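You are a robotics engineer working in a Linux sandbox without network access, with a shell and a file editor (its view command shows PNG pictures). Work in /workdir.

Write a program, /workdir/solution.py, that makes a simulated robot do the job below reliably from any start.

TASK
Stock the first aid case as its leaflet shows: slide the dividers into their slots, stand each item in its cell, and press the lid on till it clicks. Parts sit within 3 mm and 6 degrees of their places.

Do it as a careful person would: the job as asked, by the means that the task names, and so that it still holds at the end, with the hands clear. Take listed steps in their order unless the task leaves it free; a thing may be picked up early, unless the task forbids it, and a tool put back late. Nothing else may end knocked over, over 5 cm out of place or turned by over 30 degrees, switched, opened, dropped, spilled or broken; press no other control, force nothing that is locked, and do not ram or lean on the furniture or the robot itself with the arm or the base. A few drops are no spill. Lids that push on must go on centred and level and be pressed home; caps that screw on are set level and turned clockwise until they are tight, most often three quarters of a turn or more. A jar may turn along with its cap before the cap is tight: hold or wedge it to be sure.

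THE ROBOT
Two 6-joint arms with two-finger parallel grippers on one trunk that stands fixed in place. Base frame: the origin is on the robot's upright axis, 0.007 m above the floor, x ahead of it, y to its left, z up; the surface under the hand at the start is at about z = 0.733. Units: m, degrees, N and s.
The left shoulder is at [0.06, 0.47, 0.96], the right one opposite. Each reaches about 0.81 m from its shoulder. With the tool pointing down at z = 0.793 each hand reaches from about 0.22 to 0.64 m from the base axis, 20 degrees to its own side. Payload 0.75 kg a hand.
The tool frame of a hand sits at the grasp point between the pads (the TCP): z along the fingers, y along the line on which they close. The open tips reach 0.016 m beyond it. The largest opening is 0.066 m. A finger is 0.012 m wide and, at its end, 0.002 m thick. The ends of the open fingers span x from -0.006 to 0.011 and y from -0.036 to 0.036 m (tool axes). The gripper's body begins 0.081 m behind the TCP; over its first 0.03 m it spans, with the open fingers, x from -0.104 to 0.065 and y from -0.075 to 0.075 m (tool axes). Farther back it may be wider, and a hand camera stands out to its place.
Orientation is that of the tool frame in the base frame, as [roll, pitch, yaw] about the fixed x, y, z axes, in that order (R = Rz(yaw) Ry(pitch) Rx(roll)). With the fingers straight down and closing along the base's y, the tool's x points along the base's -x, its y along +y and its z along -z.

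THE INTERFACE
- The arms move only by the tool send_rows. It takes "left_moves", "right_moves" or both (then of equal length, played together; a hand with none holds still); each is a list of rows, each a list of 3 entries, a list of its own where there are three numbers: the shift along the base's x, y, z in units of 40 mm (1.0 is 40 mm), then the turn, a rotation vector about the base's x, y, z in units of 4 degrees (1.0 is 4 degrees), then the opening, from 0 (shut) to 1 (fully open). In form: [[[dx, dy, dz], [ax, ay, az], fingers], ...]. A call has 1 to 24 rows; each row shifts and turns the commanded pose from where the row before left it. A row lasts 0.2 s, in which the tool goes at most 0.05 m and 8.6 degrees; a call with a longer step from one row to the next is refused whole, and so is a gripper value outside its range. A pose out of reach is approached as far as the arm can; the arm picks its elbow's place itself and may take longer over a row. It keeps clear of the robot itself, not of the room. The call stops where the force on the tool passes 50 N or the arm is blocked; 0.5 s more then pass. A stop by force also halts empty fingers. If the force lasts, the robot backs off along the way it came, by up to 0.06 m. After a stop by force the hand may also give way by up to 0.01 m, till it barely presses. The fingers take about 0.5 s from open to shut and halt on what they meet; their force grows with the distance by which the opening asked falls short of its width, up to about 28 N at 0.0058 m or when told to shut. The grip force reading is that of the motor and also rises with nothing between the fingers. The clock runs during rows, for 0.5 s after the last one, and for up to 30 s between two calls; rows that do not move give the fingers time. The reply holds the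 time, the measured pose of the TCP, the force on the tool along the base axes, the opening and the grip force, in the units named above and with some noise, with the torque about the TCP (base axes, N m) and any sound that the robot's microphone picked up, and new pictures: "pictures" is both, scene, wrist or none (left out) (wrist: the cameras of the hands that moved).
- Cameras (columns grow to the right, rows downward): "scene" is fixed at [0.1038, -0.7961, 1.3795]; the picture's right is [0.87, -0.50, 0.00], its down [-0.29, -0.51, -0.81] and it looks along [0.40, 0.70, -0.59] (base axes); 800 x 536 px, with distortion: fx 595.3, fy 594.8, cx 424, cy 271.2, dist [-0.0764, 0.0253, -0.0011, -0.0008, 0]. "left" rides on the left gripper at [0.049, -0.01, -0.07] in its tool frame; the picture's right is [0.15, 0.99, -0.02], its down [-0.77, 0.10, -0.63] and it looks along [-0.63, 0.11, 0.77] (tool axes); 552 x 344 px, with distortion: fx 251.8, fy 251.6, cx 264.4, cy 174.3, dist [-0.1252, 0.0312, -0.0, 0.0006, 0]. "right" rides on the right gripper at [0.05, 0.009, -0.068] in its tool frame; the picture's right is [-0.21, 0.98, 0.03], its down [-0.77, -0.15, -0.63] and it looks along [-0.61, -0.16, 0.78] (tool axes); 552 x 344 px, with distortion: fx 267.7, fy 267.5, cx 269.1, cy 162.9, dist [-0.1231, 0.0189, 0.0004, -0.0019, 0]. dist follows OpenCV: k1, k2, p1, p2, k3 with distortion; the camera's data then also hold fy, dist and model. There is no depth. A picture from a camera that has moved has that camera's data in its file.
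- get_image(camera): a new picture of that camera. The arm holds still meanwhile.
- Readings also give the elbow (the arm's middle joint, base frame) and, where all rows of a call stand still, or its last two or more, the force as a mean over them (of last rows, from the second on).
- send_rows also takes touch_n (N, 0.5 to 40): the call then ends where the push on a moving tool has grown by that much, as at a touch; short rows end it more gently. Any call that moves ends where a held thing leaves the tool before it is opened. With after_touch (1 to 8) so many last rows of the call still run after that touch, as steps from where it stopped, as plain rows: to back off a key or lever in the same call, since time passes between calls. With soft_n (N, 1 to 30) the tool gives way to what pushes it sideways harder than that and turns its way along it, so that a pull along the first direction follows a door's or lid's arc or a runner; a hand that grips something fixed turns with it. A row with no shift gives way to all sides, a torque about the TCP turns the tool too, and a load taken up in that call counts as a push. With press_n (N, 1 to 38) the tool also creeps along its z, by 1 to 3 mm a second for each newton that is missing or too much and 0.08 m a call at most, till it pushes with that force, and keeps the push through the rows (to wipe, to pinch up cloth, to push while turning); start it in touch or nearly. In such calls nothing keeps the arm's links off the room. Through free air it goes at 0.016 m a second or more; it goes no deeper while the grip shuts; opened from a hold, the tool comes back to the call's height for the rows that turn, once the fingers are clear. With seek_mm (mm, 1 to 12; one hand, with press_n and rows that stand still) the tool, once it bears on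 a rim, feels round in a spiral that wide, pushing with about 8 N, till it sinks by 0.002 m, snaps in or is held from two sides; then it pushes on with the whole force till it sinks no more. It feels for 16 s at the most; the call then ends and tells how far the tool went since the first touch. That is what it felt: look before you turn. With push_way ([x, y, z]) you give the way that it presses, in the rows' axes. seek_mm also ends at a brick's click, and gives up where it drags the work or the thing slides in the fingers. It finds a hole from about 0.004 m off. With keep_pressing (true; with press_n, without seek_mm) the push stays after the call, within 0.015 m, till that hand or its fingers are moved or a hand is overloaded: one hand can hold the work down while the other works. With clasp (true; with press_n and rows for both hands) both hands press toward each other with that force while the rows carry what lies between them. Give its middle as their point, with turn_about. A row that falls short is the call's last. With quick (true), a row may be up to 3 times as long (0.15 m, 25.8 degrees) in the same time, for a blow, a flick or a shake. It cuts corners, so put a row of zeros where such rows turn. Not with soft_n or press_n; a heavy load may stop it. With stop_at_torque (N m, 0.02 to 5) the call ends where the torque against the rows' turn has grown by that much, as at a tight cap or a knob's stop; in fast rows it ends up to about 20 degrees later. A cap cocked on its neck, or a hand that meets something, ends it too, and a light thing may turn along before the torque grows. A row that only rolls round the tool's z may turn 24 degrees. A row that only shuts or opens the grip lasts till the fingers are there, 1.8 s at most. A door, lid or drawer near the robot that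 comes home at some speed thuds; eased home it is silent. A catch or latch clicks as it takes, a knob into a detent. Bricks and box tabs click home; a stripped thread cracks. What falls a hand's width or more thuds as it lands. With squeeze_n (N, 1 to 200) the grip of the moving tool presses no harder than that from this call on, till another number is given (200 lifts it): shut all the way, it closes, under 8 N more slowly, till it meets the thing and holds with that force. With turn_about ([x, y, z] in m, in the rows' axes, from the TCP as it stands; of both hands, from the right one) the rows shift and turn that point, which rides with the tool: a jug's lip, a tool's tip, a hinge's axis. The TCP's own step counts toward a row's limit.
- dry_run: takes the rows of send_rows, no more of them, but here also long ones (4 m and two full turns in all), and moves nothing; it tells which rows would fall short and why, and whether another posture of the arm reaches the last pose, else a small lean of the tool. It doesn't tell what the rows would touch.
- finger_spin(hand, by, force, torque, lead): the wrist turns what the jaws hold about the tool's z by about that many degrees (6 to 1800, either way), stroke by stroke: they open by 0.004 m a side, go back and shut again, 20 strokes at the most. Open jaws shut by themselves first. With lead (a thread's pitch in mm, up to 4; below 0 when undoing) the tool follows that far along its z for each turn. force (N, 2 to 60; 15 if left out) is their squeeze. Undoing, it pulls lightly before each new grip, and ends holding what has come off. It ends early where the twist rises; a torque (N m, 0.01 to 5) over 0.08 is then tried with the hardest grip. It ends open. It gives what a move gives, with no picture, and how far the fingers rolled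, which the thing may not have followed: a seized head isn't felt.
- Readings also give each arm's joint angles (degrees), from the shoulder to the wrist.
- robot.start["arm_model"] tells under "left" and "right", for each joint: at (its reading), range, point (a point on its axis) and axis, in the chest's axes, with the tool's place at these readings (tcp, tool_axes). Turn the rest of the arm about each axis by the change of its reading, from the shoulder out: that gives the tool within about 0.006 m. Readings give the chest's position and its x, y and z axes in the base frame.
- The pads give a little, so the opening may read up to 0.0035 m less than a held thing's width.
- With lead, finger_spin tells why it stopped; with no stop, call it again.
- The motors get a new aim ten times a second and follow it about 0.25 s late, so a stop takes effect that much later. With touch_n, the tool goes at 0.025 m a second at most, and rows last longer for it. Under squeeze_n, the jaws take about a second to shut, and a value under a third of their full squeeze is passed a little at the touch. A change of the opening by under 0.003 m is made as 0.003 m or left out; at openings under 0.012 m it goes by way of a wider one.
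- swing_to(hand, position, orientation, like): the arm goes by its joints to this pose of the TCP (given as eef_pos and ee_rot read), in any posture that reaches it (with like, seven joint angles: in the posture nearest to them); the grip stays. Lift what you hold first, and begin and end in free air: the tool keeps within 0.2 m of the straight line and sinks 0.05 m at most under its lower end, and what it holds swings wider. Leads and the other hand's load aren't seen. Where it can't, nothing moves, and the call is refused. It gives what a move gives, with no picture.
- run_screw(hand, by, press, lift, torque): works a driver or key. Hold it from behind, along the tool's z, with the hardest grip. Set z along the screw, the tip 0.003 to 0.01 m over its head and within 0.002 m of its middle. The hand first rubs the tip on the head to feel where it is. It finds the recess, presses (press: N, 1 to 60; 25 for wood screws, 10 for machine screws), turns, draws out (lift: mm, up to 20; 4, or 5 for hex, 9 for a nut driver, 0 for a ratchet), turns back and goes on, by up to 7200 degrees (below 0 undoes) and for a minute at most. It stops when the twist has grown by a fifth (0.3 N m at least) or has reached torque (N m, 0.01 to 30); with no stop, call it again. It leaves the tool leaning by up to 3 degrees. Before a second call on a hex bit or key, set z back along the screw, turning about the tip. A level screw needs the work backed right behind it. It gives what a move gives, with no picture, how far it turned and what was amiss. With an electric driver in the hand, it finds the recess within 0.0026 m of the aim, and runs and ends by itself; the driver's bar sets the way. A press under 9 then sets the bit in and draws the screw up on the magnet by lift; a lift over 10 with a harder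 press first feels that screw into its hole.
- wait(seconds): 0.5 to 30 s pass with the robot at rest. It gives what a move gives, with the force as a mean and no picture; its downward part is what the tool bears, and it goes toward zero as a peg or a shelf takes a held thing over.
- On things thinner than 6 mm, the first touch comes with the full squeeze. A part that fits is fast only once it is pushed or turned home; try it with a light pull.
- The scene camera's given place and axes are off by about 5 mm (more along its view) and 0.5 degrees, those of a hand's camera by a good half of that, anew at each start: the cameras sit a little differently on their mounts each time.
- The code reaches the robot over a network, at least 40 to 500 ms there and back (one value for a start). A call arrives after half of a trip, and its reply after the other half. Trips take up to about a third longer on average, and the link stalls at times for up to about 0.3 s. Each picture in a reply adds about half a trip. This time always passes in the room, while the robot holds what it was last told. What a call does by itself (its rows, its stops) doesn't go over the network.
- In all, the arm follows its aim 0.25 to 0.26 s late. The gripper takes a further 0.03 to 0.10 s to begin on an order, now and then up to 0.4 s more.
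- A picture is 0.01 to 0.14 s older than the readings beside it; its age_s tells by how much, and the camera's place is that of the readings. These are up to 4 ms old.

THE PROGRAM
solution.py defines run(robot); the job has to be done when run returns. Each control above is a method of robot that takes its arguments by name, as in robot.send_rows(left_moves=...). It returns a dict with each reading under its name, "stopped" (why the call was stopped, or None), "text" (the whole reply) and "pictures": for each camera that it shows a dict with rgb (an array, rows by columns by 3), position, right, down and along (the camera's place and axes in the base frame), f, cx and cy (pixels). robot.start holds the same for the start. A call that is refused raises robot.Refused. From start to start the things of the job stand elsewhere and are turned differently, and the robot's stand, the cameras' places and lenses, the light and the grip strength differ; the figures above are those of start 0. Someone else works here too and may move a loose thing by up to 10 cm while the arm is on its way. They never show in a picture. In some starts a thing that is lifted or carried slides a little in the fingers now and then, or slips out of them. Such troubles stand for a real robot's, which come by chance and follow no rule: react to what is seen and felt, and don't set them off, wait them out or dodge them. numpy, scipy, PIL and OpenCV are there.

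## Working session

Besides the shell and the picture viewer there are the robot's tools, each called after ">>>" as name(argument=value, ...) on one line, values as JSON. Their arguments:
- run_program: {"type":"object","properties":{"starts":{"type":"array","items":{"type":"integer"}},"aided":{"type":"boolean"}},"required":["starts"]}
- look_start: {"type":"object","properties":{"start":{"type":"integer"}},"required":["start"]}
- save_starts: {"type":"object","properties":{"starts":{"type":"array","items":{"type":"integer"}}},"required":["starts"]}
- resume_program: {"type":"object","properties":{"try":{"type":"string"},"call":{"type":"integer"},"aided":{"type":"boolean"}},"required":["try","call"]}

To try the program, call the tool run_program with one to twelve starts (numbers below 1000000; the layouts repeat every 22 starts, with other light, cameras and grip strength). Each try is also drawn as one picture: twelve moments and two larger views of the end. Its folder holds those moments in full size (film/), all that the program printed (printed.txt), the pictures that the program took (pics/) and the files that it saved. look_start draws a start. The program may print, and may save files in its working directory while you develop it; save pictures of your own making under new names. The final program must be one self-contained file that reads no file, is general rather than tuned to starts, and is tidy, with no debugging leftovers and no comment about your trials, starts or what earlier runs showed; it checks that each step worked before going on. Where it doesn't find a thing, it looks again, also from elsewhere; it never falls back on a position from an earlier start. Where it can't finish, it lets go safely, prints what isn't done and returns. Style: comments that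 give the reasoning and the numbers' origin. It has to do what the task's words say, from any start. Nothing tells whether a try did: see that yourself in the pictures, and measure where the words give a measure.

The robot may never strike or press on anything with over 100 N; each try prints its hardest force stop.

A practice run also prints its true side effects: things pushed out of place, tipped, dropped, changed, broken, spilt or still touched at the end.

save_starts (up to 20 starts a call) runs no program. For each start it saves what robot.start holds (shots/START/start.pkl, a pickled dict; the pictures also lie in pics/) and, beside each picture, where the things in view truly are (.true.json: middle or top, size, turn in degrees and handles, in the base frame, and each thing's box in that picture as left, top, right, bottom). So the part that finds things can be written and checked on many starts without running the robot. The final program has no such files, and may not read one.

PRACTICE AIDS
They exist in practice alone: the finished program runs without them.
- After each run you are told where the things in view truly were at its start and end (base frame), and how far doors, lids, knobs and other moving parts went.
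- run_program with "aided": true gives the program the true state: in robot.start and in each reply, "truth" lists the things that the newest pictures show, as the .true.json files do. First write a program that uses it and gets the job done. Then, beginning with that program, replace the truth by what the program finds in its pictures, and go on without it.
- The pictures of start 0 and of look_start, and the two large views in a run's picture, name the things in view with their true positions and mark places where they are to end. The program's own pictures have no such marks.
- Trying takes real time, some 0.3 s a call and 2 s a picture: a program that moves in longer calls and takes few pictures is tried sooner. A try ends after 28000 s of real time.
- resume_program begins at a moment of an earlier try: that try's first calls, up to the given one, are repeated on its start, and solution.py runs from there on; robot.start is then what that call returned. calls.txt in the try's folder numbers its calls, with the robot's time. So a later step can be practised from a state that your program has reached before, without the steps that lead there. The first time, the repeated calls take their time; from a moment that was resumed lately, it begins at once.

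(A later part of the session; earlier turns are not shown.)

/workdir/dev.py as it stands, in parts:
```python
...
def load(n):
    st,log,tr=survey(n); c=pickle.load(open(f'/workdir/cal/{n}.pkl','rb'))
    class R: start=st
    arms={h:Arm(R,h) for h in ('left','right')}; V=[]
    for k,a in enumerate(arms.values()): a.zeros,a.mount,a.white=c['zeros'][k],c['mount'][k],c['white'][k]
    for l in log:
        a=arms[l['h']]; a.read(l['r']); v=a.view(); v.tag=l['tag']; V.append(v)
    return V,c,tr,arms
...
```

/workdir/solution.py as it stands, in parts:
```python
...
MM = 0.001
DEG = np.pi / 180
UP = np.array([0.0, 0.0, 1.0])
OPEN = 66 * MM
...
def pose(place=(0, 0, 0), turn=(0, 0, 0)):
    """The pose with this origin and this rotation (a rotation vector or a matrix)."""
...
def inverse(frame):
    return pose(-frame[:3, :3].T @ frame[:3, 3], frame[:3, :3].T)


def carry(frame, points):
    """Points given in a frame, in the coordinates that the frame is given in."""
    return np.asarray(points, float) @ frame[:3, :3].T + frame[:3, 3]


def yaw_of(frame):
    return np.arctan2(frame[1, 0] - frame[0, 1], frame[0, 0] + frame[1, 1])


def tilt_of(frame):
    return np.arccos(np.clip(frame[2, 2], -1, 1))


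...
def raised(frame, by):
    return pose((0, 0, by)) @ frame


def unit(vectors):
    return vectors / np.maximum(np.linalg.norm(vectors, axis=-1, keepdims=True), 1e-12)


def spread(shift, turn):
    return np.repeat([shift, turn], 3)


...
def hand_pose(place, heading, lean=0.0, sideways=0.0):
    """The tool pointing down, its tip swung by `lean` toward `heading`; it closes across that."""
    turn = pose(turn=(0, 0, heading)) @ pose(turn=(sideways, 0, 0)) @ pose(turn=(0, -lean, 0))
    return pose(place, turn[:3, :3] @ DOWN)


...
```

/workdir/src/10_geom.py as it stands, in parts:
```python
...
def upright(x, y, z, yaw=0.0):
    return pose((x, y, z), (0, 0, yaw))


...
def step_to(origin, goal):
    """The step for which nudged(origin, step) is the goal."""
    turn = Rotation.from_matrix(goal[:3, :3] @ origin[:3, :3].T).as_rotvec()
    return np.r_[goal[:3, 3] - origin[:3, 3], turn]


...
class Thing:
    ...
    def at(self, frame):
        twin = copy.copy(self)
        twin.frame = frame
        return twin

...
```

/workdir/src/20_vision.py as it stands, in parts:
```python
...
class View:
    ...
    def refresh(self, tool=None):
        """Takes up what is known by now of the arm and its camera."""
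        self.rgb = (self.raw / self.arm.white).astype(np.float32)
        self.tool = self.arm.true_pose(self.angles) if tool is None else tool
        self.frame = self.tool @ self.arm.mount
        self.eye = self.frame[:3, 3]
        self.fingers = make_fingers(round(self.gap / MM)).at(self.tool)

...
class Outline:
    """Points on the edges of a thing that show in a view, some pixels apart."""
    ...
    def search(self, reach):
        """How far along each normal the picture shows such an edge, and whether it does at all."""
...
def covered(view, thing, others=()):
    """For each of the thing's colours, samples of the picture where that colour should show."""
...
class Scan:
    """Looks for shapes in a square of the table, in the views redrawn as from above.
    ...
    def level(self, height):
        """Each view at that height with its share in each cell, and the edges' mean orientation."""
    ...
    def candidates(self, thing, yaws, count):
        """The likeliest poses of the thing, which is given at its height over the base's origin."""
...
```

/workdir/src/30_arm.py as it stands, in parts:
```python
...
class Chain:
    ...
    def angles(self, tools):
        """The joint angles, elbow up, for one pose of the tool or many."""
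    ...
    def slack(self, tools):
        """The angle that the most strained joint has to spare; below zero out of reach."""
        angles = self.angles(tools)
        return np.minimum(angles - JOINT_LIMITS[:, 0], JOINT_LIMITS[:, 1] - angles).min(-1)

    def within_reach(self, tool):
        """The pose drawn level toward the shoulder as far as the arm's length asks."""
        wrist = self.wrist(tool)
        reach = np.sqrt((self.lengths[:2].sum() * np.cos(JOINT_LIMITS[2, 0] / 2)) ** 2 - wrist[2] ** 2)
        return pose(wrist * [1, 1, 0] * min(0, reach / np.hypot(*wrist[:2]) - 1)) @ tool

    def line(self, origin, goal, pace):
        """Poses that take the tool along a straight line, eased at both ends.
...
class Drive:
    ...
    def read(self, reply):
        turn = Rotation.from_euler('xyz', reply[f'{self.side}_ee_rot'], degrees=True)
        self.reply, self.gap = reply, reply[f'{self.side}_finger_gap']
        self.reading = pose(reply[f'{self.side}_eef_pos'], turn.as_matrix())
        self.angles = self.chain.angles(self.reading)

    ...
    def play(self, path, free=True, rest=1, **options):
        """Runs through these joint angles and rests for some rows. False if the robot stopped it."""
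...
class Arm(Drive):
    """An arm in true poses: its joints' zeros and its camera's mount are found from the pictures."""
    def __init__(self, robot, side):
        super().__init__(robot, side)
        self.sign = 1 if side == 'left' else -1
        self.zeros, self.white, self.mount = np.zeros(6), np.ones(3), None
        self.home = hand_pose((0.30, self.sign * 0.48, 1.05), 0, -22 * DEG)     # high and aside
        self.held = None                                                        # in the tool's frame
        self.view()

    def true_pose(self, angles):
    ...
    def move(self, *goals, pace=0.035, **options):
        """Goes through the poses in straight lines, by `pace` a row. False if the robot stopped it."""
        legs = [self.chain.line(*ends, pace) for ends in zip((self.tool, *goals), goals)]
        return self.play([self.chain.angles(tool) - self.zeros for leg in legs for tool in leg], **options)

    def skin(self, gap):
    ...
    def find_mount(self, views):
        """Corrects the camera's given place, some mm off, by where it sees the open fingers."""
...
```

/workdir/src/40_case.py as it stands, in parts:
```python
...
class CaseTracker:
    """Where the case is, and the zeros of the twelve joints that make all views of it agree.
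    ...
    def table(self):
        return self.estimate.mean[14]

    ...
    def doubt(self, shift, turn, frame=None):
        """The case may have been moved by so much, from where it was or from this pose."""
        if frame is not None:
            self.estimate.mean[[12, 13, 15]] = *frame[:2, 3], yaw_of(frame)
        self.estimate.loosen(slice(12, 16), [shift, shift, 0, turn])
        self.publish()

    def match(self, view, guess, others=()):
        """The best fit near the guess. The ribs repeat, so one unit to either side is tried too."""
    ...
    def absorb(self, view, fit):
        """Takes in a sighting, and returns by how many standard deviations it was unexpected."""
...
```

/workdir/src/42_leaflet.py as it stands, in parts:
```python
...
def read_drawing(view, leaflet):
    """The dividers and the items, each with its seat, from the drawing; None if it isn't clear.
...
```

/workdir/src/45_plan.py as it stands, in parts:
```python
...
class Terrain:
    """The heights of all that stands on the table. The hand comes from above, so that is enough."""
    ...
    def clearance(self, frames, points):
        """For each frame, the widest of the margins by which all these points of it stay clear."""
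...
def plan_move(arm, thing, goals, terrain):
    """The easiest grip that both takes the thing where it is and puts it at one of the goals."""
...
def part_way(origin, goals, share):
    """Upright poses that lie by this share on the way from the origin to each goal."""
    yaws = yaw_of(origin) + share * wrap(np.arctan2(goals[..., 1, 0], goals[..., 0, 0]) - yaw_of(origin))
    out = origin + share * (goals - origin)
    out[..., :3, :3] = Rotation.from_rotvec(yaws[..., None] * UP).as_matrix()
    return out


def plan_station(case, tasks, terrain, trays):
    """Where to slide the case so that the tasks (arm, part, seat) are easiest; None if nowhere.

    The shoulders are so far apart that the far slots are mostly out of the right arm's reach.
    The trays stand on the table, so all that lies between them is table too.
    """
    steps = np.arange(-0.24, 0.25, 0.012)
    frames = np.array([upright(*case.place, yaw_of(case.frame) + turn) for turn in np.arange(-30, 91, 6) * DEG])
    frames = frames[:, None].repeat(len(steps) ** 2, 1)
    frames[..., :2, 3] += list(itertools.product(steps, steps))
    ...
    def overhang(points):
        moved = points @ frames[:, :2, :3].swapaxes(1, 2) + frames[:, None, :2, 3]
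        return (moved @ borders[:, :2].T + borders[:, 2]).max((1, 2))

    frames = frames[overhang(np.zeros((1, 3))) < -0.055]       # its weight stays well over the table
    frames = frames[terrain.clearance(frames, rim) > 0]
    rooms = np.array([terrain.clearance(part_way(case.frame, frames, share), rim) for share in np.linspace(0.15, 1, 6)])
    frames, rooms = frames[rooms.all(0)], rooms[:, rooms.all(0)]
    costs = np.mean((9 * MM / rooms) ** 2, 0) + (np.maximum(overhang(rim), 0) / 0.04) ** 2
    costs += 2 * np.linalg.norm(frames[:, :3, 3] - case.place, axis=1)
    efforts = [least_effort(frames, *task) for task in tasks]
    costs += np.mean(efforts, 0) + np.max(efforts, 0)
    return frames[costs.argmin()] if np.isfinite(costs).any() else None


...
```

```bash
cd /workdir && python3 - <<'E'
s=open('/workdir/src/45_plan.py').read()
s=s.replace('''    costs += 2 * np.linalg.norm(frames[:, :3, 3] - case.place, axis=1)
''','''    costs += 2 * np.linalg.norm(frames[:, :3, 3] - case.place, axis=1)
    frames, costs = np.r_[[case.frame], frames], np.r_[-0.3, costs]     # a small gain isn't worth a move
''').replace('''are easiest; None if nowhere.''','''are easiest; None if it may stay.''').replace("return frames[costs.argmin()] if np.isfinite(costs).any() else None","return frames[costs.argmin()] if costs.argmin() else None")
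s=s.replace("(np.maximum(overhang(rim), 0) / 0.04) ** 2","(np.maximum(overhang(rim), 0) / 0.05) ** 2")
open('/workdir/src/45_plan.py','w').write(s)
E
cat > src/50_bench.py <<'E'


# ----------------------------------------------------------------------------
# What is known of the table, and the looking that it takes
# ----------------------------------------------------------------------------

class Stuck(Exception):
    """The job can't be finished."""


# Ways to look at a place: slant from the vertical, bearing from the shoulder's, and roll (degrees).
SIGHTS = np.array(list(itertools.product(range(5, 66, 10), range(-75, 76, 15), range(-60, 61, 15))))
ALL_ROUND = [(20, 0, 0), (45, -40, 40), (30, -30, -50), (45, 40, -40), (30, 30, 50)]
FROM_ABOVE = [(5, 0, 0), (25, -45, 15), (25, 45, -15)]
TRAY_FLOOR = 4 * MM
SHIFTED = np.diag([10 * MM, 10 * MM, 3 * MM, 0, 0, 10 * DEG])


class Bench:
    def __init__(self, robot):
        self.left, self.right = self.arms = [Arm(robot, side) for side in ('left', 'right')]
        self.tracker = CaseTracker(self.arms)
        self.unseen = [UNSEEN.at(self.case.frame)]
        self.trays, self.leaflet = [], []
        self.loose = []         # parts that have been found and aren't in their seats
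        self.seated = []        # parts in their seats, with their poses in the case
        self.at_work = list(self.arms)

    @property
    def case(self):
        return self.tracker.case

    @property
    def contents(self):
        return [part.at(self.case.frame @ part.frame) for part in self.seated]

    @property
    def surroundings(self):
        return [*self.trays, *self.leaflet, *self.loose]

    def terrain(self, without=None):
        things = [self.case, *self.contents, *self.surroundings, *self.unseen]
        return Terrain(self.tracker.table, [thing for thing in things if thing is not without])

    def park(self, arm, **options):
        self.at_work.remove(arm)
        arm.move(arm.chain.within_reach(raised(arm.tool, max(0, self.tracker.table + 0.2 - arm.tool[2, 3]))),
                 arm.home, **options)

    def travel(self, arm, goal, **options):
        """Goes up, across at the least height that clears everything, and down. One arm works at a time."""
        for other in set(self.at_work) - {arm}:
            self.park(other)
        self.at_work = [arm]
        terrain, skin = self.terrain(), arm.skin(max(arm.gap, arm.opening))
        for height in max(arm.tool[2, 3], goal[2, 3]) + np.arange(0, 0.2, 0.015):
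            ends = [arm.chain.within_reach(raised(end, height - end[2, 3])) for end in (arm.tool, goal)]
            if terrain.clearance(arm.chain.line(*ends, 0.012), skin).min() > 0.02:
                break
        corners = [corner for corner, end in zip(ends, (arm.tool, goal)) if corner[2, 3] > end[2, 3] + MM]
        if not arm.move(*corners, goal, **options):
            raise Stuck(f'the {arm.side} arm was stopped on its way: {arm.reply["stopped"]}')

    def look(self, arm, place, distance, sight):
        """A view of the place, taken as nearly in the given way as the arm can."""
        axis = unit(arm.mount[:3, :3] @ [0, -0.12, 1] * [1, 0, 1])      # passes just beyond the fingers' ends
        bearing = np.arctan2(*(place - arm.chain.shoulder)[1::-1])
        slant, turn, roll = SIGHTS.T * DEG
        tools = np.tile(np.eye(4), (5, len(SIGHTS), 1, 1))
        tools[..., :3, :3] = (Rotation.from_euler('ZYZ', np.c_[bearing + turn, -slant, roll]).as_matrix()
                              @ hand_pose(place, 0, np.arcsin(axis[0]))[:3, :3])
        stretches = np.array([[1], [1.15], [1.3], [1.55], [1.9]])
        aims = arm.mount[:3, 3] + axis * stretches * distance
        tools[..., :3, 3] = place - np.einsum('knij,kj->kni', tools[..., :3, :3], aims)
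        costs = np.sum(((SIGHTS - sight) / [20, 45, 45]) ** 2, 1) + ((stretches - 1) / 0.3) ** 2
        fair = arm.chain.slack(tools) > 2 * DEG
        tools = tools[fair][np.argsort(costs[fair])]
        terrain, skin = self.terrain(), arm.skin(OPEN)
        for tool in tools:
            if terrain.clearance(tool, skin)[0] > 0.02:
                arm.opening = OPEN
                self.travel(arm, tool, pictures='wrist')
                return arm.view()
        return None

    def looks(self, arm, place, distance, sights):
        return (view for sight in sights if (view := self.look(arm, place, distance, sight)))

    def sight_case(self, view, held=(), wide=0.0):
        """The case's pose as this view has it, or None. With `wide` it is sought so far around."""
        others = [*self.contents, *self.loose, *held]
        fit = self.tracker.match(view, self.case, others)
        if fit.support < 0.66 and wide:
            yaws = yaw_of(self.case.frame) + np.arange(-45, 46, 3) * DEG
            fit = self.tracker.search(view, self.case.place, 0.15 + wide, yaws, others) or fit
        show('case', fit)  #DEV
        if fit.support < 0.6 or fit.count < 80:
            return None
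        in_hand = inverse(view.tool) @ fit.thing.frame
        surprise = self.tracker.absorb(view, fit)
        note('   surprise %.1f' % surprise)  #DEV
        return view.tool @ in_hand

    def calibrate(self, arm):
        """Finds the camera's mount and white, and the joints' zeros, in views of the case all round."""
        views, whites = [], []
        mounted = False
        for distance, sight in zip([0.36] + [0.26] * 10, ALL_ROUND[:1] + ALL_ROUND * 2):
            view = self.look(arm, self.case.middle, distance if views else 0.36, sight)
            if view and (mounted := mounted or arm.find_mount([view])) and self.sight_case(view, wide=0.18) is not None:
                views.append(view)
                rgb = covered(view, self.case)['white'] * arm.white
                rgb = rgb[rgb.max(1) < 248]
                rgb = rgb[rgb.sum(1) >= np.median(rgb.sum(1))]
                whites.append(np.median(rgb / rgb.mean(1, keepdims=True), 0))
                arm.white = np.median(whites, 0)
                self.unseen = [UNSEEN.at(self.case.frame)]
                if len(views) > len(ALL_ROUND):
                    for view in views:
                        view.refresh()
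                    return views
        raise Stuck(f'the case is not to be seen from the {arm.side} hand')

    def spot(self, thing, views, place, half_width):
        """The best fit of a big thing that stands on the table, turned about as the case is."""
        yaws = yaw_of(self.case.frame) + np.arange(-40, 41, 2) * DEG
        guesses = Scan(views, place, half_width).candidates(thing.at(pose(self.tracker.table * UP)), yaws, 4)
        fit = max((Fit(guess, views, (), ON_TABLE, (12, 8, 4, 3)) for guess in guesses), key=lambda fit: fit.support)
        show(thing.name, fit)  #DEV
        return fit

    def read_leaflet(self, views):
        place = carry(self.case.frame, [0, 0.2, 0.05])
        for sight in ((55, 0, 0), (55, -30, 0), (45, 30, 0)):
            views += self.looks(self.right, place, 0.3, [sight])
            fit = self.spot(LEAFLET, views, place, 0.34)
            if fit.support > 0.7:
                self.leaflet = [fit.thing]
                break
        for leaflet, arm in itertools.product(self.leaflet, self.arms[::-1]):
            for view in self.looks(arm, (leaflet.frame @ PANEL)[:3, 3], 0.2, [(55, 0, 0), (45, arm.sign * 30, 0)]):
                fit = Fit(leaflet, [view], (), np.diag(spread(3 * MM, 0.5 * DEG)), (6, 3, 2))
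                show('panel', fit)  #DEV
                if seats := read_drawing(view, fit.thing):
                    return seats
        raise Stuck('the leaflet cannot be read')

    def recognise(self, parts, views, place, half_width):
        """Adds those of the parts that the views show to the loose ones, and returns the others."""
        scan, missing, fits = Scan(views, place, half_width), list(parts), []
        known = [self.case, *self.contents, *self.loose]
        for part, count in collections.Counter(parts).items():
            standing = part.at(pose((self.tracker.table + TRAY_FLOOR) * UP))
            for guess in scan.candidates(standing, np.arange(0, 360 / len(part.turns), 5 if len(part.turns) == 2 else 15) * DEG, count + 4):
                fits.append((part, Fit(guess, views, known, SHIFTED, (5, 4, 3, 2))))
        for part, fit in sorted(fits, key=lambda entry: -entry[1].quality):
            known = [self.case, *self.contents, *self.loose]
            inner = fit.thing.inner_points
            if part in missing and all(np.mean(other.distance(inner) < 2 * MM) < 0.2 for other in known):
                fit = Fit(fit.thing, views, known, SHIFTED, (3, 2))
                show(part.name, fit, save=False)  #DEV
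                if fit.support > 0.45 and fit.colouring > 0.3:
                    missing.remove(part)
                    self.loose.append(fit.thing)
        show_all(views, self.loose)  #DEV
        return missing

    def survey(self):
        """Finds everything, and returns the parts with their seats in the order of the work."""
        for arm in self.arms:
            self.park(arm)
        missing = []
        for arm, parts in ((self.left, ITEMS), (self.right, [DIVIDER] * 8 + [LID])):
            views = self.calibrate(arm)
            if arm is self.right:
                seats = self.read_leaflet(views)
            place = carry(self.case.frame, [-arm.sign * 0.31, -0.05, 0])
            views = list(self.looks(arm, place, 0.38, FROM_ABOVE[:1]))
            place = self.spot(TRAYS[arm.side], views, place, 0.32).thing.place
            views = list(self.looks(arm, place, 0.33, FROM_ABOVE))
            self.trays.append(self.spot(TRAYS[arm.side], views, place, 0.28).thing)
            missing += self.recognise(parts, views, place, 0.26)
        self.unseen = []
        note('missing', [part.name for part in missing])  #DEV
        return seats
E
cat > src/60_job.py <<'E'


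# ----------------------------------------------------------------------------
# The job
# ----------------------------------------------------------------------------

LID_SEAT = pose((0, 0, 27 * MM))


class Job(Bench):
    def find_case(self, arm):
        for looker in (arm, *self.arms):
            for view in self.looks(looker, self.case.middle, 0.28, FROM_ABOVE):
                if self.sight_case(view, wide=0.15) is not None:
                    return
        raise Stuck('the case is not to be seen')

    def bring_case(self, tasks):
        """Slides the case to where the tasks are easy."""
        for _ in range(4):
            station = plan_station(self.case, tasks, Terrain(0, self.surroundings), self.trays)
            if station is None:
                return
            terrain = self.terrain(without=self.case)
            for share in (1, 0.7, 0.4):
                goal = part_way(self.case.frame, station, share)
                move = min((plan_move(arm, self.case, goal, terrain) for arm in self.arms), key=lambda move: move.cost)
                if np.isfinite(move.cost):
                    break
            else:
                return
            arm, start = move.arm, self.case.frame
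            grip = inverse(start) @ move.thing.frame @ move.grip
            note('slide', arm.side, brief(start), brief(goal), 'grip', grip[:3, 3] / MM, 'cost %.1f' % move.cost)  #DEV
            arm.opening = move.opening
            self.travel(arm, raised(start @ grip, 0.04), pictures='wrist')
            self.tracker.doubt(2 * MM, 1 * DEG)
            seen = self.sight_case(arm.view())
            if seen is not None:
                arm.move(raised(seen @ grip, 0.03), seen @ grip, pace=0.012)
                arm.grip(0, squeeze_n=CASE.squeeze)
                note('   gap', arm.gap)  #DEV
                arm.follow([part_way(seen, goal, share) @ grip for share in np.linspace(0, 1, 23)], free=False)
                arm.grip(move.opening)
                self.tracker.doubt(0.03, 20 * DEG, arm.tool @ inverse(grip))
                arm.move(raised(arm.tool, 0.045), pace=0.015)
            self.find_case(arm)
            note('   now', brief(self.case.frame))  #DEV

    def work(self):
        seats = self.survey()
        checkpoint(self, 'survey')  #DEV
        self.bring_case([(self.right, part, seat) for part, seat in seats if part is DIVIDER])


def run(robot):
    job = Job(robot)
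    try:
        job.work()
    except Stuck as trouble:
        print(f'Not done: {trouble}.')
    for arm in list(job.at_work):
        job.park(arm)
E
python3 - <<'E'
s=open('/workdir/src/30_arm.py').read()
s=s.replace('''        return self.play([self.chain.angles(tool) - self.zeros for leg in legs for tool in leg], **options)
''','''        return self.follow([tool for leg in legs for tool in leg], **options)

    def follow(self, tools, **options):
        return self.play(self.chain.angles(np.array(tools)) - self.zeros, **options)

    def grip(self, opening, **options):
        self.opening = opening
        return self.play([], free=False, **options)
''')
open('/workdir/src/30_arm.py','w').write(s)
E
cat > tail_dev.py <<'E'


# ---- development only ----
import os, pickle, time, traceback
np.set_printoptions(precision=1, suppress=True, linewidth=220)
class Dev:
    calls = 0; shots = 0; log = None; truth = {}; t = 0; pics = 0
def note(*a):
    Dev.log = Dev.log or open('log.txt', 'w')
    print('%3d' % Dev.calls, *a, file=Dev.log, flush=True)
def brief(F):
    return '(%.1f %.1f %.1f y%.1f t%.1f)' % (*F[:3, 3] / MM, yaw_of(F) / DEG, tilt_of(F) / DEG)
def mmdeg(step):
    return step / spread(MM, DEG)
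def overlay(view, things, others=()):
    im = cv2.resize(view.raw[..., ::-1].copy(), None, fx=1.5, fy=1.5, interpolation=cv2.INTER_CUBIC)
    for t in things:
        o = Outline(view, t, [x for x in [*things, *others] if x is not t])
        for u in (o.pixels if o.count else []): cv2.circle(im, tuple(np.round((u + .5) * 1.5 - .5).astype(int).tolist()), 1, (0, 255, 0) if t.colour in ('orange', 'red', 'pink') else (0, 0, 255), -1)
    return im
def show(tag, fit, save=True):
    note('   fit', tag, brief(fit.thing.frame), 's%.2f c%.2f n%d' % (fit.support, fit.colouring, fit.count))
    if save:
        for v in fit.views[-2:]:
            Dev.shots += 1; cv2.imwrite('d%03d_%03d_%s.jpg' % (Dev.calls, Dev.shots, tag.split()[0]), overlay(v, [fit.thing], fit.others))
def show_all(views, things):
    for v in views:
        Dev.shots += 1; cv2.imwrite('d%03d_%03d_all.jpg' % (Dev.calls, Dev.shots), overlay(v, things))
def checkpoint(job, tag):
    note('CHECKPOINT', tag, 'cpu %.0f' % time.process_time())
class Tap:
    def __init__(self, robot):
        self.robot, self.start, self.Refused, self.replies = robot, robot.start, robot.Refused, []
    def __getattr__(self, name):
        def call(**k):
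            r = getattr(self.robot, name)(**k); Dev.calls += 1
            c = dict(r); c['pictures'] = {n: {**p, 'rgb': cv2.imencode('.png', np.asarray(p['rgb']))[1]} for n, p in (r.get('pictures') or {}).items()}
            self.replies.append((name, k, c))
            if r.get('stopped'): note('STOPPED', r['stopped'])
            extra = [l for l in r.get('text', '').split('\n') if not l.startswith(('t:', 'left', 'right', 'chest', 'truth'))]
            if extra: note('TEXT', ' / '.join(extra)[:300])
            if 'truth' in r and r['truth']: Dev.truth = r['truth']
            return r
        return call
plain_run = run
def run(robot):
    tap = Tap(robot)
    try:
        plain_run(tap)
    except Exception:
        note(traceback.format_exc()); print(traceback.format_exc()[-600:])
    if not hasattr(robot, 'replayed'):
        pickle.dump((robot.start, tap.replies), open('replies.pkl', 'wb'))
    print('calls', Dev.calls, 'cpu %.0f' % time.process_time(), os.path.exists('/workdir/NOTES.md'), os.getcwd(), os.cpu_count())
E
cat > build.sh <<'E'
#!/bin/sh
# build.sh dev | final
cd /workdir
if [ "$1" = final ]; then cat src/*.py | grep -v '#DEV$' > solution.py; else cat src/*.py tail_dev.py $2 > solution.py; fi
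python3 -m py_compile solution.py && wc -l solution.py
E
chmod +x build.sh; ./build.sh dev
```

```text
1354 solution.py
```

>>> run_program(starts=[0,5], aided=true)

```text
start 0: the program ran to its end; ended at 143 s after 34 calls; force stops 0; side effects: none; picture: runs/014_start0/film.png
truly, at the start (base frame, m): first aid case middle [0.492, 0.014, 0.751], turned -85.0 degrees; case divider middle [0.328, -0.207, 0.759], turned -82.0 degrees; case divider middle [0.338, -0.269, 0.759], turned 93.0 degrees; case divider middle [0.34, -0.345, 0.759], turned 95.0 degrees; case divider middle [0.345, -0.409, 0.759], turned -87.0 degrees; case divider middle [0.397, -0.212, 0.759], turned 95.0 degrees; case divider middle [0.409, -0.285, 0.759], turned 99.0 degrees; case divider middle [0.382, -0.327, 0.759], turned 91.0 degrees; case divider middle [0.413, -0.404, 0.759], turned 95.0 degrees; eye wash bottle middle [0.325, 0.208, 0.77], turned -135.0 degrees; burn gel jar middle [0.336, 0.39, 0.764], turned 94.0 degrees; bandage strip box middle [0.482, 0.225, 0.769], turned -83.0 degrees; gauze pad box middle [0.456, 0.418, 0.765], turned -165.0 degrees; elastic bandage middle [0.407, 0.246, 0.764]; exam glove box middle [0.476, 0.319, 0.767], turned 62.0 degrees; iodine bottle middle [0.388, 0.347, 0.771], turned -101.0 degrees
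truly, at the end (base frame, m): first aid case middle [0.41, -0.006, 0.751], turned -41.0 degrees; case divider middle [0.328, -0.207, 0.759], turned -82.0 degrees; case divider middle [0.338, -0.269, 0.759], turned 93.0 degrees; case divider middle [0.34, -0.345, 0.759], turned 95.0 degrees; case divider middle [0.345, -0.409, 0.759], turned -87.0 degrees; case divider middle [0.397, -0.212, 0.759], turned 95.0 degrees; case divider middle [0.409, -0.285, 0.759], turned 99.0 degrees; case divider middle [0.382, -0.327, 0.759], turned 91.0 degrees; case divider middle [0.413, -0.404, 0.759], turned 95.0 degrees; eye wash bottle middle [0.325, 0.208, 0.77], turned -135.0 degrees; burn gel jar middle [0.336, 0.39, 0.764], turned 94.0 degrees; bandage strip box middle [0.482, 0.225, 0.769], turned -83.0 degrees; gauze pad box middle [0.456, 0.418, 0.765], turned -165.0 degrees; elastic bandage middle [0.407, 0.246, 0.764]; exam glove box middle [0.476, 0.319, 0.767], turned 62.0 degrees; iodine bottle middle [0.388, 0.347, 0.771], turned -101.0 degrees
calls 34 cpu 37 True /workdir/runs/014_start0 2

start 5: the program ran to its end; ended at 156 s after 33 calls; force stops 0; side effects: none; picture: runs/014_start5/film.png
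truly, at the start (base frame, m): first aid case middle [0.589, -0.019, 0.76], turned -103.0 degrees; case divider middle [0.376, -0.16, 0.768], turned 73.0 degrees; case divider middle [0.361, -0.253, 0.768], turned 67.0 degrees; case divider middle [0.327, -0.321, 0.768], turned 62.0 degrees; case divider middle [0.311, -0.34, 0.768], turned 66.0 degrees; case divider middle [0.454, -0.193, 0.768], turned 63.0 degrees; case divider middle [0.408, -0.237, 0.768], turned 87.0 degrees; case divider middle [0.417, -0.303, 0.768], turned 78.0 degrees; case divider middle [0.375, -0.369, 0.768], turned 80.0 degrees; eye wash bottle middle [0.527, 0.411, 0.78], turned 34.0 degrees; burn gel jar middle [0.516, 0.359, 0.774], turned -78.0 degrees; bandage strip box middle [0.57, 0.213, 0.779], turned 81.0 degrees; gauze pad box middle [0.662, 0.381, 0.775], turned 77.0 degrees; elastic bandage middle [0.488, 0.25, 0.773]; exam glove box middle [0.663, 0.299, 0.777], turned -18.0 degrees; iodine bottle middle [0.594, 0.437, 0.781], turned -174.0 degrees
truly, at the end (base frame, m): first aid case middle [0.492, -0.008, 0.76], turned -47.0 degrees; case divider middle [0.376, -0.16, 0.768], turned 73.0 degrees; case divider middle [0.361, -0.253, 0.768], turned 67.0 degrees; case divider middle [0.327, -0.321, 0.768], turned 62.0 degrees; case divider middle [0.311, -0.34, 0.768], turned 66.0 degrees; case divider middle [0.454, -0.193, 0.768], turned 63.0 degrees; case divider middle [0.408, -0.237, 0.768], turned 87.0 degrees; case divider middle [0.417, -0.303, 0.768], turned 78.0 degrees; case divider middle [0.375, -0.369, 0.768], turned 80.0 degrees; eye wash bottle middle [0.527, 0.411, 0.78], turned 34.0 degrees; burn gel jar middle [0.516, 0.359, 0.774], turned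 -78.0 degrees; bandage strip box middle [0.57, 0.213, 0.779], turned 81.0 degrees; gauze pad box middle [0.662, 0.381, 0.775], turned 77.0 degrees; elastic bandage middle [0.488, 0.25, 0.773]; exam glove box middle [0.663, 0.299, 0.777], turned -18.0 degrees; iodine bottle middle [0.594, 0.437, 0.781], turned -174.0 degrees
calls 33 cpu 43 True /workdir/runs/014_start5 2
```

```bash
cd /workdir
cat runs/014_start5/log.txt; tail -12 runs/014_start0/log.txt
```

```text
  3    fit case (576.7 -25.5 743.6 y-102.6 t3.8) s0.86 c0.95 n275
  3    surprise 1.7
  4    fit case (595.3 -3.1 740.4 y-102.0 t0.5) s0.85 c0.99 n457
  4    surprise 1.3
  5    fit case (599.0 -3.0 738.6 y-101.6 t0.5) s0.87 c0.99 n441
  5    surprise 0.9
  6    fit case (599.8 -4.2 738.4 y-102.0 t0.1) s0.88 c1.00 n464
  6    surprise 1.2
  7    fit case (599.7 -5.3 739.2 y-102.1 t0.1) s0.82 c0.99 n424
  7    surprise 1.0
  8    fit case (598.4 -7.8 738.4 y-102.3 t0.1) s0.79 c1.00 n547
  8    surprise 1.1
  9    fit item tray (600.8 329.3 740.1 y-98.9 t0.0) s0.66 c0.76 n210
 12    fit item tray (600.8 332.6 733.6 y-99.0 t0.0) s0.65 c0.74 n649
 12    fit burn gel jar (519.4 369.3 740.0 y2.0 t0.0) s0.84 c0.96 n196
 12    fit elastic bandage (493.8 259.6 739.5 y3.8 t0.0) s0.77 c0.97 n159
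 12    fit cold spray can (588.1 332.2 741.3 y0.1 t0.0) s0.80 c0.91 n223
 12    fit cotton ball jar (577.0 270.2 739.3 y4.4 t0.0) s0.75 c0.98 n111
 12    fit alcohol wipe box (645.4 229.1 740.1 y92.5 t0.0) s0.81 c0.83 n87
 12    fit eye wash bottle (529.1 421.9 740.2 y-0.3 t0.0) s0.77 c0.93 n290
 12    fit exam glove box (667.0 312.9 740.0 y163.0 t0.0) s0.85 c0.64 n368
 12    fit gauze pad box (664.7 394.6 740.1 y78.8 t0.0) s0.81 c0.66 n374
 12    fit iodine bottle (595.6 449.4 740.0 y3.6 t0.0) s0.63 c0.72 n293
 12    fit bandage strip box (552.0 230.5 742.0 y64.2 t0.0) s0.33 c0.19 n104
 12    fit bandage strip box (397.3 368.4 744.0 y78.1 t0.0) s0.33 c0.15 n76
 12    fit bandage strip box (389.2 383.3 743.3 y80.8 t0.0) s0.29 c0.13 n78
 12    fit bandage strip box (398.6 388.1 736.0 y74.9 t0.0) s0.23 c0.07 n109
 14    fit case (593.3 -9.5 746.6 y-100.4 t3.0) s0.90 c1.00 n467
 14    surprise 3.8
 15    fit case (589.4 -17.1 736.1 y-103.4 t0.9) s0.87 c1.00 n589
 15    surprise 2.0
 16    fit case (585.3 -20.2 736.1 y-103.5 t0.3) s0.81 c0.99 n519
 16    surprise 2.4
 17    fit case (584.2 -21.8 739.2 y-104.1 t0.2) s0.84 c1.00 n697
 17    surprise 1.0
 18    fit case (586.1 -20.9 740.5 y-104.0 t0.1) s0.85 c1.00 n506
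 18    surprise 2.6
 19    fit case (586.0 -20.7 740.4 y-103.9 t0.2) s0.89 c1.00 n477
 19    surprise 2.0
 20    fit leaflet (782.6 -27.7 743.6 y-102.4 t0.0) s0.86 c0.90 n961
 21    fit panel (783.1 -27.4 744.5 y-102.4 t0.2) s0.89 c0.91 n203
 21 leaflet misfit 0.030
 22    fit divider tray (457.1 -308.3 745.9 y-109.1 t0.0) s0.69 c0.92 n224
 25    fit divider tray (454.8 -306.4 739.8 y-108.9 t0.0) s0.59 c0.88 n577
 25    fit divider (371.1 -159.3 743.5 y72.2 t0.0) s0.90 c0.86 n134
 25    fit lid (524.9 -330.7 743.4 y71.0 t0.0) s0.70 c1.00 n643
 25    fit divider (304.8 -338.5 747.1 y65.7 t0.0) s0.83 c0.81 n165
 25    fit divider (451.2 -192.3 742.0 y62.9 t0.0) s0.71 c0.87 n136
 25    fit divider (369.4 -369.0 745.6 y79.9 t0.0) s0.78 c0.71 n265
 25    fit divider (357.0 -252.6 746.1 y66.3 t0.0) s0.75 c0.73 n242
 25    fit divider (413.4 -303.6 746.0 y77.4 t0.0) s0.76 c0.68 n230
 25    fit divider (322.6 -320.8 747.2 y62.1 t0.0) s0.75 c0.66 n238
 25    fit divider (403.6 -237.0 743.9 y86.7 t0.0) s0.74 c0.58 n205
 25 missing ['bandage strip box']
 25 CHECKPOINT survey cpu 35
 25 slide right (584.7 -20.9 739.6 y-103.8 t0.0) (476.7 -8.9 739.6 y-43.8 t0.0) grip [128.3 -44.3  37.4] cost 2.2
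 26    fit case (584.6 -21.4 739.3 y-103.9 t0.3) s0.75 c1.00 n399
 26    surprise 1.0
 28    gap 0.0065
 32    fit case (487.7 -9.3 739.3 y-47.6 t0.2) s0.84 c1.00 n563
 32    surprise 0.8
 32    now (487.5 -9.4 739.6 y-47.6 t0.0)
 25    fit divider (320.2 -208.4 735.2 y97.0 t0.0) s0.79 c0.55 n103
 25    fit divider (389.7 -214.5 735.8 y94.3 t0.0) s0.76 c0.54 n175
 25    fit divider (400.6 -287.3 736.2 y97.7 t0.0) s0.77 c0.48 n318
 25 missing []
 25 CHECKPOINT survey cpu 34
 25 slide left (487.7 9.8 731.1 y-85.7 t0.0) (403.7 -14.2 731.1 y-37.7 t0.0) grip [-36.8   0.   34.4] cost 1.2
 27    fit case (488.3 9.6 731.9 y-85.6 t0.1) s0.78 c1.00 n369
 27    surprise 1.4
 29    gap 0.0198
 33    fit case (404.8 -10.1 731.9 y-42.0 t0.6) s0.77 c1.00 n531
 33    surprise 1.9
 33    now (405.2 -9.9 731.4 y-42.0 t0.0)
```

```bash
cd /workdir && python3 - <<'E'
s=open('/workdir/src/50_bench.py').read()
a=s.index("    def survey(self)")
s=s[:a]+'''    def survey(self):
        """Finds everything, and returns the parts with their seats in the order of the work."""
        for arm in self.arms:
            self.park(arm)
        self.calibrate(self.left)
        seats = self.read_leaflet(self.calibrate(self.right))
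        for arm, parts in ((self.right, [DIVIDER] * 8 + [LID]), (self.left, ITEMS)):
            place = carry(self.case.frame, [-arm.sign * 0.31, -0.05, 0])
            views = list(self.looks(arm, place, 0.38, FROM_ABOVE[:1]))
            place = self.spot(TRAYS[arm.side], views, place, 0.32).thing.place
            views += self.looks(arm, place, 0.3, FROM_ABOVE)
            self.trays.append(self.spot(TRAYS[arm.side], views, place, 0.28).thing)
            missing = self.recognise(parts, views, place, 0.26)
            note('missing', [part.name for part in missing])  #DEV
        self.unseen = []
        return seats

    def search(self, part, near):
        """Looks for one more of this part: first near the place, then all over the table."""
        spots = [near] + [tray.place for tray in self.trays]
        for place in spots:
            arm = min(self.arms, key=lambda arm: np.linalg.norm(place - arm.chain.shoulder))
            views = list(self.looks(arm, place, 0.26, FROM_ABOVE))
            if views and not self.recognise([part], views, place, 0.22):
                return
        raise Stuck(f'the {part.name} is not to be found')
'''
s=s.replace('''class Stuck(Exception):
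    """The job can't be finished."""
''','''class Stuck(Exception):
    """The job can't be finished."""


class Mishap(Stuck):
    """A step went wrong, but may be tried again."""
''')
s=s.replace("raise Stuck(f'the {arm.side} arm was stopped","raise Mishap(f'the {arm.side} arm was stopped")
open('/workdir/src/50_bench.py','w').write(s)

s=open('/workdir/src/30_arm.py').read()
s=s.replace('''    def grip(self''','''    def settle(self, goal, across=0.8 * MM, upward=2.5 * MM):
        """Tries again a few times where a move has ended too far off."""
        for _ in range(4):
            miss = carry(self.tool, TIP) - carry(goal, TIP)
            note('      settle', miss / MM, step_to(goal, self.tool)[3:] / DEG)  #DEV
            if np.hypot(*miss[:2]) < across and abs(miss[2]) < upward:
                break
            self.follow([goal])

    def grip(self''')
open('/workdir/src/30_arm.py','w').write(s)

s=open('/workdir/src/60_job.py').read()
a=s.index("    def work(self)"); b=s.index("\n\ndef run(")
s=s[:a]+'''    def take(self, part, goal):
        """Picks up the handiest part of this kind, in a grip that suits the goal."""
        things = [thing for thing in self.loose if thing.name == part.name]
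        moves = [(plan_move(arm, thing, goal, terrain), thing) for thing in things
                 for terrain in [self.terrain(without=thing)] for arm in self.arms]
        move, thing = min(moves, key=lambda entry: entry[0].cost)
        if np.isinf(move.cost):
            raise Stuck(f'no grip takes the {part.name} to its place')
        arm, tool = move.arm, move.thing.frame @ move.grip
        note('take', part.name, arm.side, brief(move.thing.frame), 'cost %.1f' % move.cost, 'tip', carry(move.grip, TIP) / MM, 'axis', move.grip[:3, 2] * 100)  #DEV
        rise = carry(thing.frame, thing.corners)[:, 2].max() - carry(tool, TIP)[2] + 24 * MM
        arm.opening = OPEN
        self.travel(arm, tool @ pose((0, 0, rise / tool[2, 2])), pictures='wrist')
        self.loose.remove(thing)
        self.last_seen = thing.place
        fit = Fit(move.thing, [arm.view()], [self.case, *self.contents, *self.loose], NUDGED, (12, 8, 5, 3, 2))
        show('before', fit)  #DEV
        note('   shift', mmdeg(step_to(move.thing.frame, fit.thing.frame)))  #DEV
        if fit.support < 0.5:
            raise Mishap(f'the {part.name} is not where it was')
        tool = fit.thing.frame @ move.grip
        arm.opening = move.opening
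        arm.move(raised(tool, rise), raised(tool, rise - 16 * MM), pace=0.02)
        arm.settle(raised(tool, rise - 16 * MM), 1.5 * MM, 5 * MM)
        arm.move(tool, pace=0.01)
        arm.settle(tool, 1.2 * MM, 3 * MM)
        arm.grip(0, squeeze_n=part.squeeze)
        note('   gap %.1f' % (arm.gap / MM), arm.reply[arm.side + '_gripper_force'])  #DEV
        arm.held = part.at(inverse(arm.tool) @ fit.thing.frame)
        arm.move(raised(tool, 0.04), pace=0.012)
        if arm.gap < 0.5 * part.widths.min():
            raise Mishap(f'the {part.name} was missed')
        return arm, inverse(goal) @ move.goal

    def sight_held(self, arm):
        """Measures how the part sits in the fingers, and returns the case's pose in the same view."""
        view = arm.view()
        guess = arm.held.at(arm.tool @ arm.held.frame)
        fit = Fit(guess, [view], (), IN_HAND, (14, 10, 6, 4, 2))
        show('held', fit)  #DEV
        note('   in hand', mmdeg(step_to(np.eye(4), inverse(guess.frame) @ fit.thing.frame)), 'sd', mmdeg(np.sqrt(np.diag(fit.covariance))))  #DEV
        if fit.support > 0.4:
            arm.held = arm.held.at(inverse(arm.tool) @ fit.thing.frame)
        self.tracker.doubt(2 * MM, 1 * DEG)
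        seen = self.sight_case(view, [fit.thing])
        if seen is None:
            raise Stuck('the case is lost')
        return seen

    def hover(self, arm, target):
        """Brings the held part to this pose in the case, and returns the case's pose as seen from there."""
        self.travel(arm, self.case.frame @ target @ inverse(arm.held.frame), pictures='wrist')
        for _ in range(3):
            case = self.sight_held(arm)
            goal = case @ target @ inverse(arm.held.frame)
            if np.all(np.abs(step_to(arm.tool, goal)) < spread(5 * MM, 4 * DEG)):
                break
            arm.move(goal, pace=0.015, pictures='wrist')
        return case

    def slide_in(self, arm, seat):
        """A divider has 0.6 mm of play lengthwise and no lead-in, which is less than the arm errs.

        So it goes in by one corner, is drawn against that end of the slot, and is then set level.
        """
        toward = -np.sign(inverse(arm.held.frame)[1, 0])        # the way that the hand leans

        def tilted(angle, inward, upward):
            corner = np.array([0, -toward * DIVIDER.size[1] / 2, 0])
            shift = np.array([0, toward * (inward - 0.65), RIM - FLOOR + upward]) * MM
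            return seat @ pose(corner + shift, (toward * angle * DEG, 0, 0)) @ pose(-corner)

        case = self.hover(arm, tilted(5, 2.2, 20))
        arm.move(case @ tilted(10, 2.2, 8) @ inverse(arm.held.frame), pace=0.012, pictures='wrist')
        case = self.sight_held(arm)
        tools = [case @ tilted(*step) @ inverse(arm.held.frame) for step in (
            (10, 2.2, 5), (10, 2.2, -5.5), (10, -0.8, -5.5), (5, -1.2, -6.5), (0, -1.4, -8), (0, -0.8, -31))]
        arm.move(tools[0], pace=0.01)
        arm.settle(tools[0])
        arm.move(*tools[1:5], pace=0.006, free=False, pictures='wrist')
        note('   half', mmdeg(step_to(tools[4], arm.tool)))  #DEV
        arm.move(tools[5], pace=0.008, free=False)
        note('   down', mmdeg(step_to(tools[5], arm.tool)))  #DEV

    def stand_in(self, arm, seat):
        case = self.hover(arm, raised(seat, 80 * MM))
        arm.move(case @ raised(seat, 76 * MM) @ inverse(arm.held.frame), case @ raised(seat, 52 * MM) @ inverse(arm.held.frame), pace=0.012, pictures='wrist')
        tool = self.sight_held(arm) @ seat @ inverse(arm.held.frame)
        arm.settle(raised(tool, 50 * MM), 1.3 * MM, 5 * MM)
        arm.move(raised(tool, 8 * MM), pace=0.01)
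        arm.settle(raised(tool, 8 * MM), 0.8 * MM, 4 * MM)
        arm.move(raised(tool, -1 * MM), pace=0.006, free=False)
        note('   down', mmdeg(step_to(tool, arm.tool)))  #DEV

    def let_go(self, arm, seat):
        """Opens, draws back, and tells whether the part sits well."""
        part, arm.held = arm.held, None
        arm.grip(min(arm.gap + PLAY, OPEN))
        arm.move(raised(arm.tool, 0.035), pace=0.01)
        arm.opening = OPEN
        arm.move(arm.tool @ pose((0, 0, -0.04)), pace=0.02, pictures='wrist', rest=2)
        view = arm.view()
        self.tracker.doubt(3 * MM, 2 * DEG)
        case = self.sight_case(view, [part.at(self.case.frame @ seat)])
        if case is None:
            raise Stuck('the case is lost')
        fit = Fit(part.at(case @ seat), [view], [CASE.at(case), *self.contents], IN_HAND, (8, 6, 4, 2))
        show('after', fit)  #DEV
        note('   SEAT', part.name, mmdeg(step_to(np.eye(4), inverse(case @ seat) @ fit.thing.frame)), 's%.2f' % fit.support)  #DEV
        truth_report()  #DEV
        self.seated.append(part.at(seat))
        return True

    def stock(self, part, seat):
        for _ in range(3):
            try:
                if not any(thing.name == part.name for thing in self.loose):
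                    self.search(part, self.last_seen)
                arm, turn = self.take(part, self.case.frame @ seat)
                (self.slide_in if part is DIVIDER else self.stand_in)(arm, seat @ turn)
                if self.let_go(arm, seat):
                    return
            except Mishap as mishap:
                note('MISHAP', mishap)  #DEV
                for arm in self.at_work:
                    arm.held = None
        raise Stuck(f'the {part.name} would not go into its place')

    def work(self):
        if not self.steps:  #DEV
            self.steps = self.survey()
        self.last_seen = self.trays[1].place
        while self.steps:
            checkpoint(self)  #DEV
            part, seat = self.steps[0]
            part = SAME(part)  #DEV
            if len(self.steps) == 18:
                self.bring_case([(self.right, part, seat) for part, seat in self.steps[:8]])
            if len(self.steps) == 10:
                self.bring_case([(self.left, part, seat) for part, seat in self.steps] + [(self.right, LID, LID_SEAT)])
            self.stock(part, seat)
            del self.steps[0]
        checkpoint(self)  #DEV
'''+s[b:]
s=s.replace("    job = Job(robot)\n","    job = Job(robot)\n    job = restore(job, robot)  #DEV\n").replace("class Job(Bench):\n","class Job(Bench):\n    steps = ()\n\n")
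s=s.replace("LID_SEAT =","NUDGED = np.diag([4 * MM, 4 * MM, 2 * MM, 0.5 * DEG, 0.5 * DEG, 3 * DEG])\nIN_HAND = np.diag(spread(3 * MM, 3 * DEG))\nLID_SEAT =")
open('/workdir/src/60_job.py','w').write(s)

s=open('/workdir/tail_dev.py').read()
a=s.index("def checkpoint"); b=s.index("class Tap")
s=s[:a]+'''class Saver(pickle.Pickler):
    def persistent_id(self, o):
        if isinstance(o, Tap): return 'robot'
        if isinstance(o, type) and globals().get(o.__name__) is o: return o.__name__
        return SHARED.get(id(o))
SHARED = {id(getattr(p, k) if k else p): (i, k) for i, p in enumerate([CASE, DIVIDER, LID, *ITEMS]) for k in ('', 'solids', 'grips', 'widths', 'drawbacks')}
SAME = lambda part: part
def checkpoint(job):
    note('CHECKPOINT', len(job.steps), 'cpu %.0f' % time.process_time())
    Saver(open('state%d.pkl' % Dev.calls, 'wb')).dump(job)
    if len(job.steps) <= STOP_AT: raise Stuck('stop')
STOP_AT = -1
def restore(job, robot):
    if robot.start['t'] < .5: return job
    import glob
    for folder, call in (l.split() for l in open('/workdir/resume.txt')):
        class Loader(pickle.Unpickler):
            def persistent_load(self, k):
                if k == 'robot': return robot
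                if isinstance(k, str): return globals()[k]
                p = [CASE, DIVIDER, LID, *ITEMS][k[0]]
                return getattr(p, k[1]) if k[1] else p
        old = Loader(open(f'/workdir/runs/{folder}/state{call}.pkl', 'rb')).load()
        if all(np.linalg.norm(a.reading[:3, 3] - b.reading[:3, 3]) < .004 for a, b in zip(old.arms, job.arms)):
            Dev.calls = int(call); note('restored', folder, call); return old
    raise RuntimeError('no state')
def truth_report():
    T = Dev.truth; c = [t for t in T if t['name'] == 'first aid case']
    if not c: return
    F = upright(*c[0]['centre'][:2], c[0]['foot_top_z'][0], c[0]['yaw'] * DEG); s = ''
    for t in T:
        p = carry(inverse(F), t['centre']) / MM
        if t is not c[0] and abs(p[0]) < 135 and abs(p[1]) < 75: s += ' %s%s/%s' % (t['name'][:3], p.round().astype(int), t.get('tilt'))
    note('   truth', brief(F), s)
'''+s[b:]
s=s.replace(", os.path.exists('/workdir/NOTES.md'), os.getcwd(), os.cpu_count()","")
open('/workdir/tail_dev.py','w').write(s)
s=open('/workdir/src/30_arm.py').read()
s=s.replace("        self.view()\n","        if robot.start['t'] > .5: return  #DEV\n        self.view()\n")
open('/workdir/src/30_arm.py','w').write(s)
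E
./build.sh dev
```

```text
1552 solution.py
```

>>> run_program(starts=[0,13], aided=true)

```text
start 0: the program ran to its end; ended at 188 s after 50 calls; force stops 0; side effects: none; picture: runs/015_start0/film.png
truly, at the start (base frame, m): first aid case middle [0.492, 0.014, 0.751], turned -85.0 degrees; case divider middle [0.328, -0.207, 0.759], turned -82.0 degrees; case divider middle [0.338, -0.269, 0.759], turned 93.0 degrees; case divider middle [0.34, -0.345, 0.759], turned 95.0 degrees; case divider middle [0.345, -0.409, 0.759], turned -87.0 degrees; case divider middle [0.397, -0.212, 0.759], turned 95.0 degrees; case divider middle [0.409, -0.285, 0.759], turned 99.0 degrees; case divider middle [0.382, -0.327, 0.759], turned 91.0 degrees; case divider middle [0.413, -0.404, 0.759], turned 95.0 degrees; eye wash bottle middle [0.325, 0.208, 0.77], turned -135.0 degrees; burn gel jar middle [0.336, 0.39, 0.764], turned 94.0 degrees; bandage strip box middle [0.482, 0.225, 0.769], turned -83.0 degrees; gauze pad box middle [0.456, 0.418, 0.765], turned -165.0 degrees; elastic bandage middle [0.407, 0.246, 0.764]; exam glove box middle [0.476, 0.319, 0.767], turned 62.0 degrees; iodine bottle middle [0.388, 0.347, 0.771], turned -101.0 degrees
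truly, at the end (base frame, m): first aid case middle [0.403, 0.001, 0.751], turned -43.0 degrees; case divider middle [0.389, 0.061, 0.773], turned -43.0 degrees; case divider middle [0.338, -0.269, 0.759], turned 93.0 degrees; case divider middle [0.34, -0.346, 0.759], turned 95.0 degrees; case divider middle [0.345, -0.409, 0.759], turned -87.0 degrees; case divider middle [0.397, -0.212, 0.759], turned 95.0 degrees; case divider middle [0.409, -0.285, 0.759], turned 99.0 degrees; case divider middle [0.382, -0.327, 0.759], turned 91.0 degrees; case divider middle [0.413, -0.404, 0.759], turned 95.0 degrees; eye wash bottle middle [0.325, 0.208, 0.77], turned -135.0 degrees; burn gel jar middle [0.336, 0.39, 0.764], turned 94.0 degrees; bandage strip box middle [0.482, 0.225, 0.769], turned -83.0 degrees; gauze pad box middle [0.456, 0.418, 0.765], turned -165.0 degrees; elastic bandage middle [0.407, 0.246, 0.764]; exam glove box middle [0.476, 0.319, 0.767], turned 62.0 degrees; iodine bottle middle [0.388, 0.347, 0.771], turned -101.0 degrees
Not done: the case is lost.
calls 50 cpu 47

start 13: the program ran to its end; ended at 115 s after 24 calls; force stops 0; side effects: none; picture: runs/015_start13/film.png
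truly, at the start (base frame, m): first aid case middle [0.492, 0.231, 0.758], turned -68.0 degrees; case divider middle [0.379, -0.034, 0.765], turned 112.0 degrees; case divider middle [0.363, -0.071, 0.765], turned 103.0 degrees; case divider middle [0.372, -0.132, 0.765], turned 95.0 degrees; case divider middle [0.407, -0.194, 0.765], turned 79.0 degrees; case divider middle [0.425, -0.004, 0.765], turned 88.0 degrees; case divider middle [0.449, -0.093, 0.765], turned 101.0 degrees; case divider middle [0.464, -0.154, 0.765], turned 111.0 degrees; case divider middle [0.454, -0.228, 0.765], turned -90.0 degrees; eye wash bottle middle [0.279, 0.474, 0.777], turned -136.0 degrees; burn gel jar middle [0.262, 0.57, 0.771], turned -137.0 degrees; bandage strip box middle [0.403, 0.398, 0.776], turned 104.0 degrees; gauze pad box middle [0.437, 0.487, 0.772], turned 8.0 degrees; elastic bandage middle [0.371, 0.471, 0.771]; exam glove box middle [0.424, 0.604, 0.774], turned 95.0 degrees; iodine bottle middle [0.33, 0.578, 0.778], turned 101.0 degrees
truly, at the end (base frame, m): first aid case middle [0.492, 0.231, 0.758], turned -68.0 degrees; case divider middle [0.379, -0.034, 0.765], turned 112.0 degrees; case divider middle [0.363, -0.071, 0.765], turned 103.0 degrees; case divider middle [0.372, -0.132, 0.765], turned 95.0 degrees; case divider middle [0.407, -0.194, 0.765], turned 79.0 degrees; case divider middle [0.425, -0.004, 0.765], turned 88.0 degrees; case divider middle [0.449, -0.093, 0.765], turned 101.0 degrees; case divider middle [0.464, -0.154, 0.765], turned 111.0 degrees; case divider middle [0.454, -0.228, 0.765], turned -90.0 degrees; eye wash bottle middle [0.279, 0.474, 0.777], turned -136.0 degrees; burn gel jar middle [0.262, 0.57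, 0.771], turned -137.0 degrees; bandage strip box middle [0.403, 0.398, 0.776], turned 104.0 degrees; gauze pad box middle [0.437, 0.487, 0.772], turned 8.0 degrees; elastic bandage middle [0.371, 0.471, 0.771]; exam glove box middle [0.424, 0.604, 0.774], turned 95.0 degrees; iodine bottle middle [0.33, 0.578, 0.778], turned 101.0 degrees
Not done: the leaflet cannot be read.
calls 24 cpu 29
```

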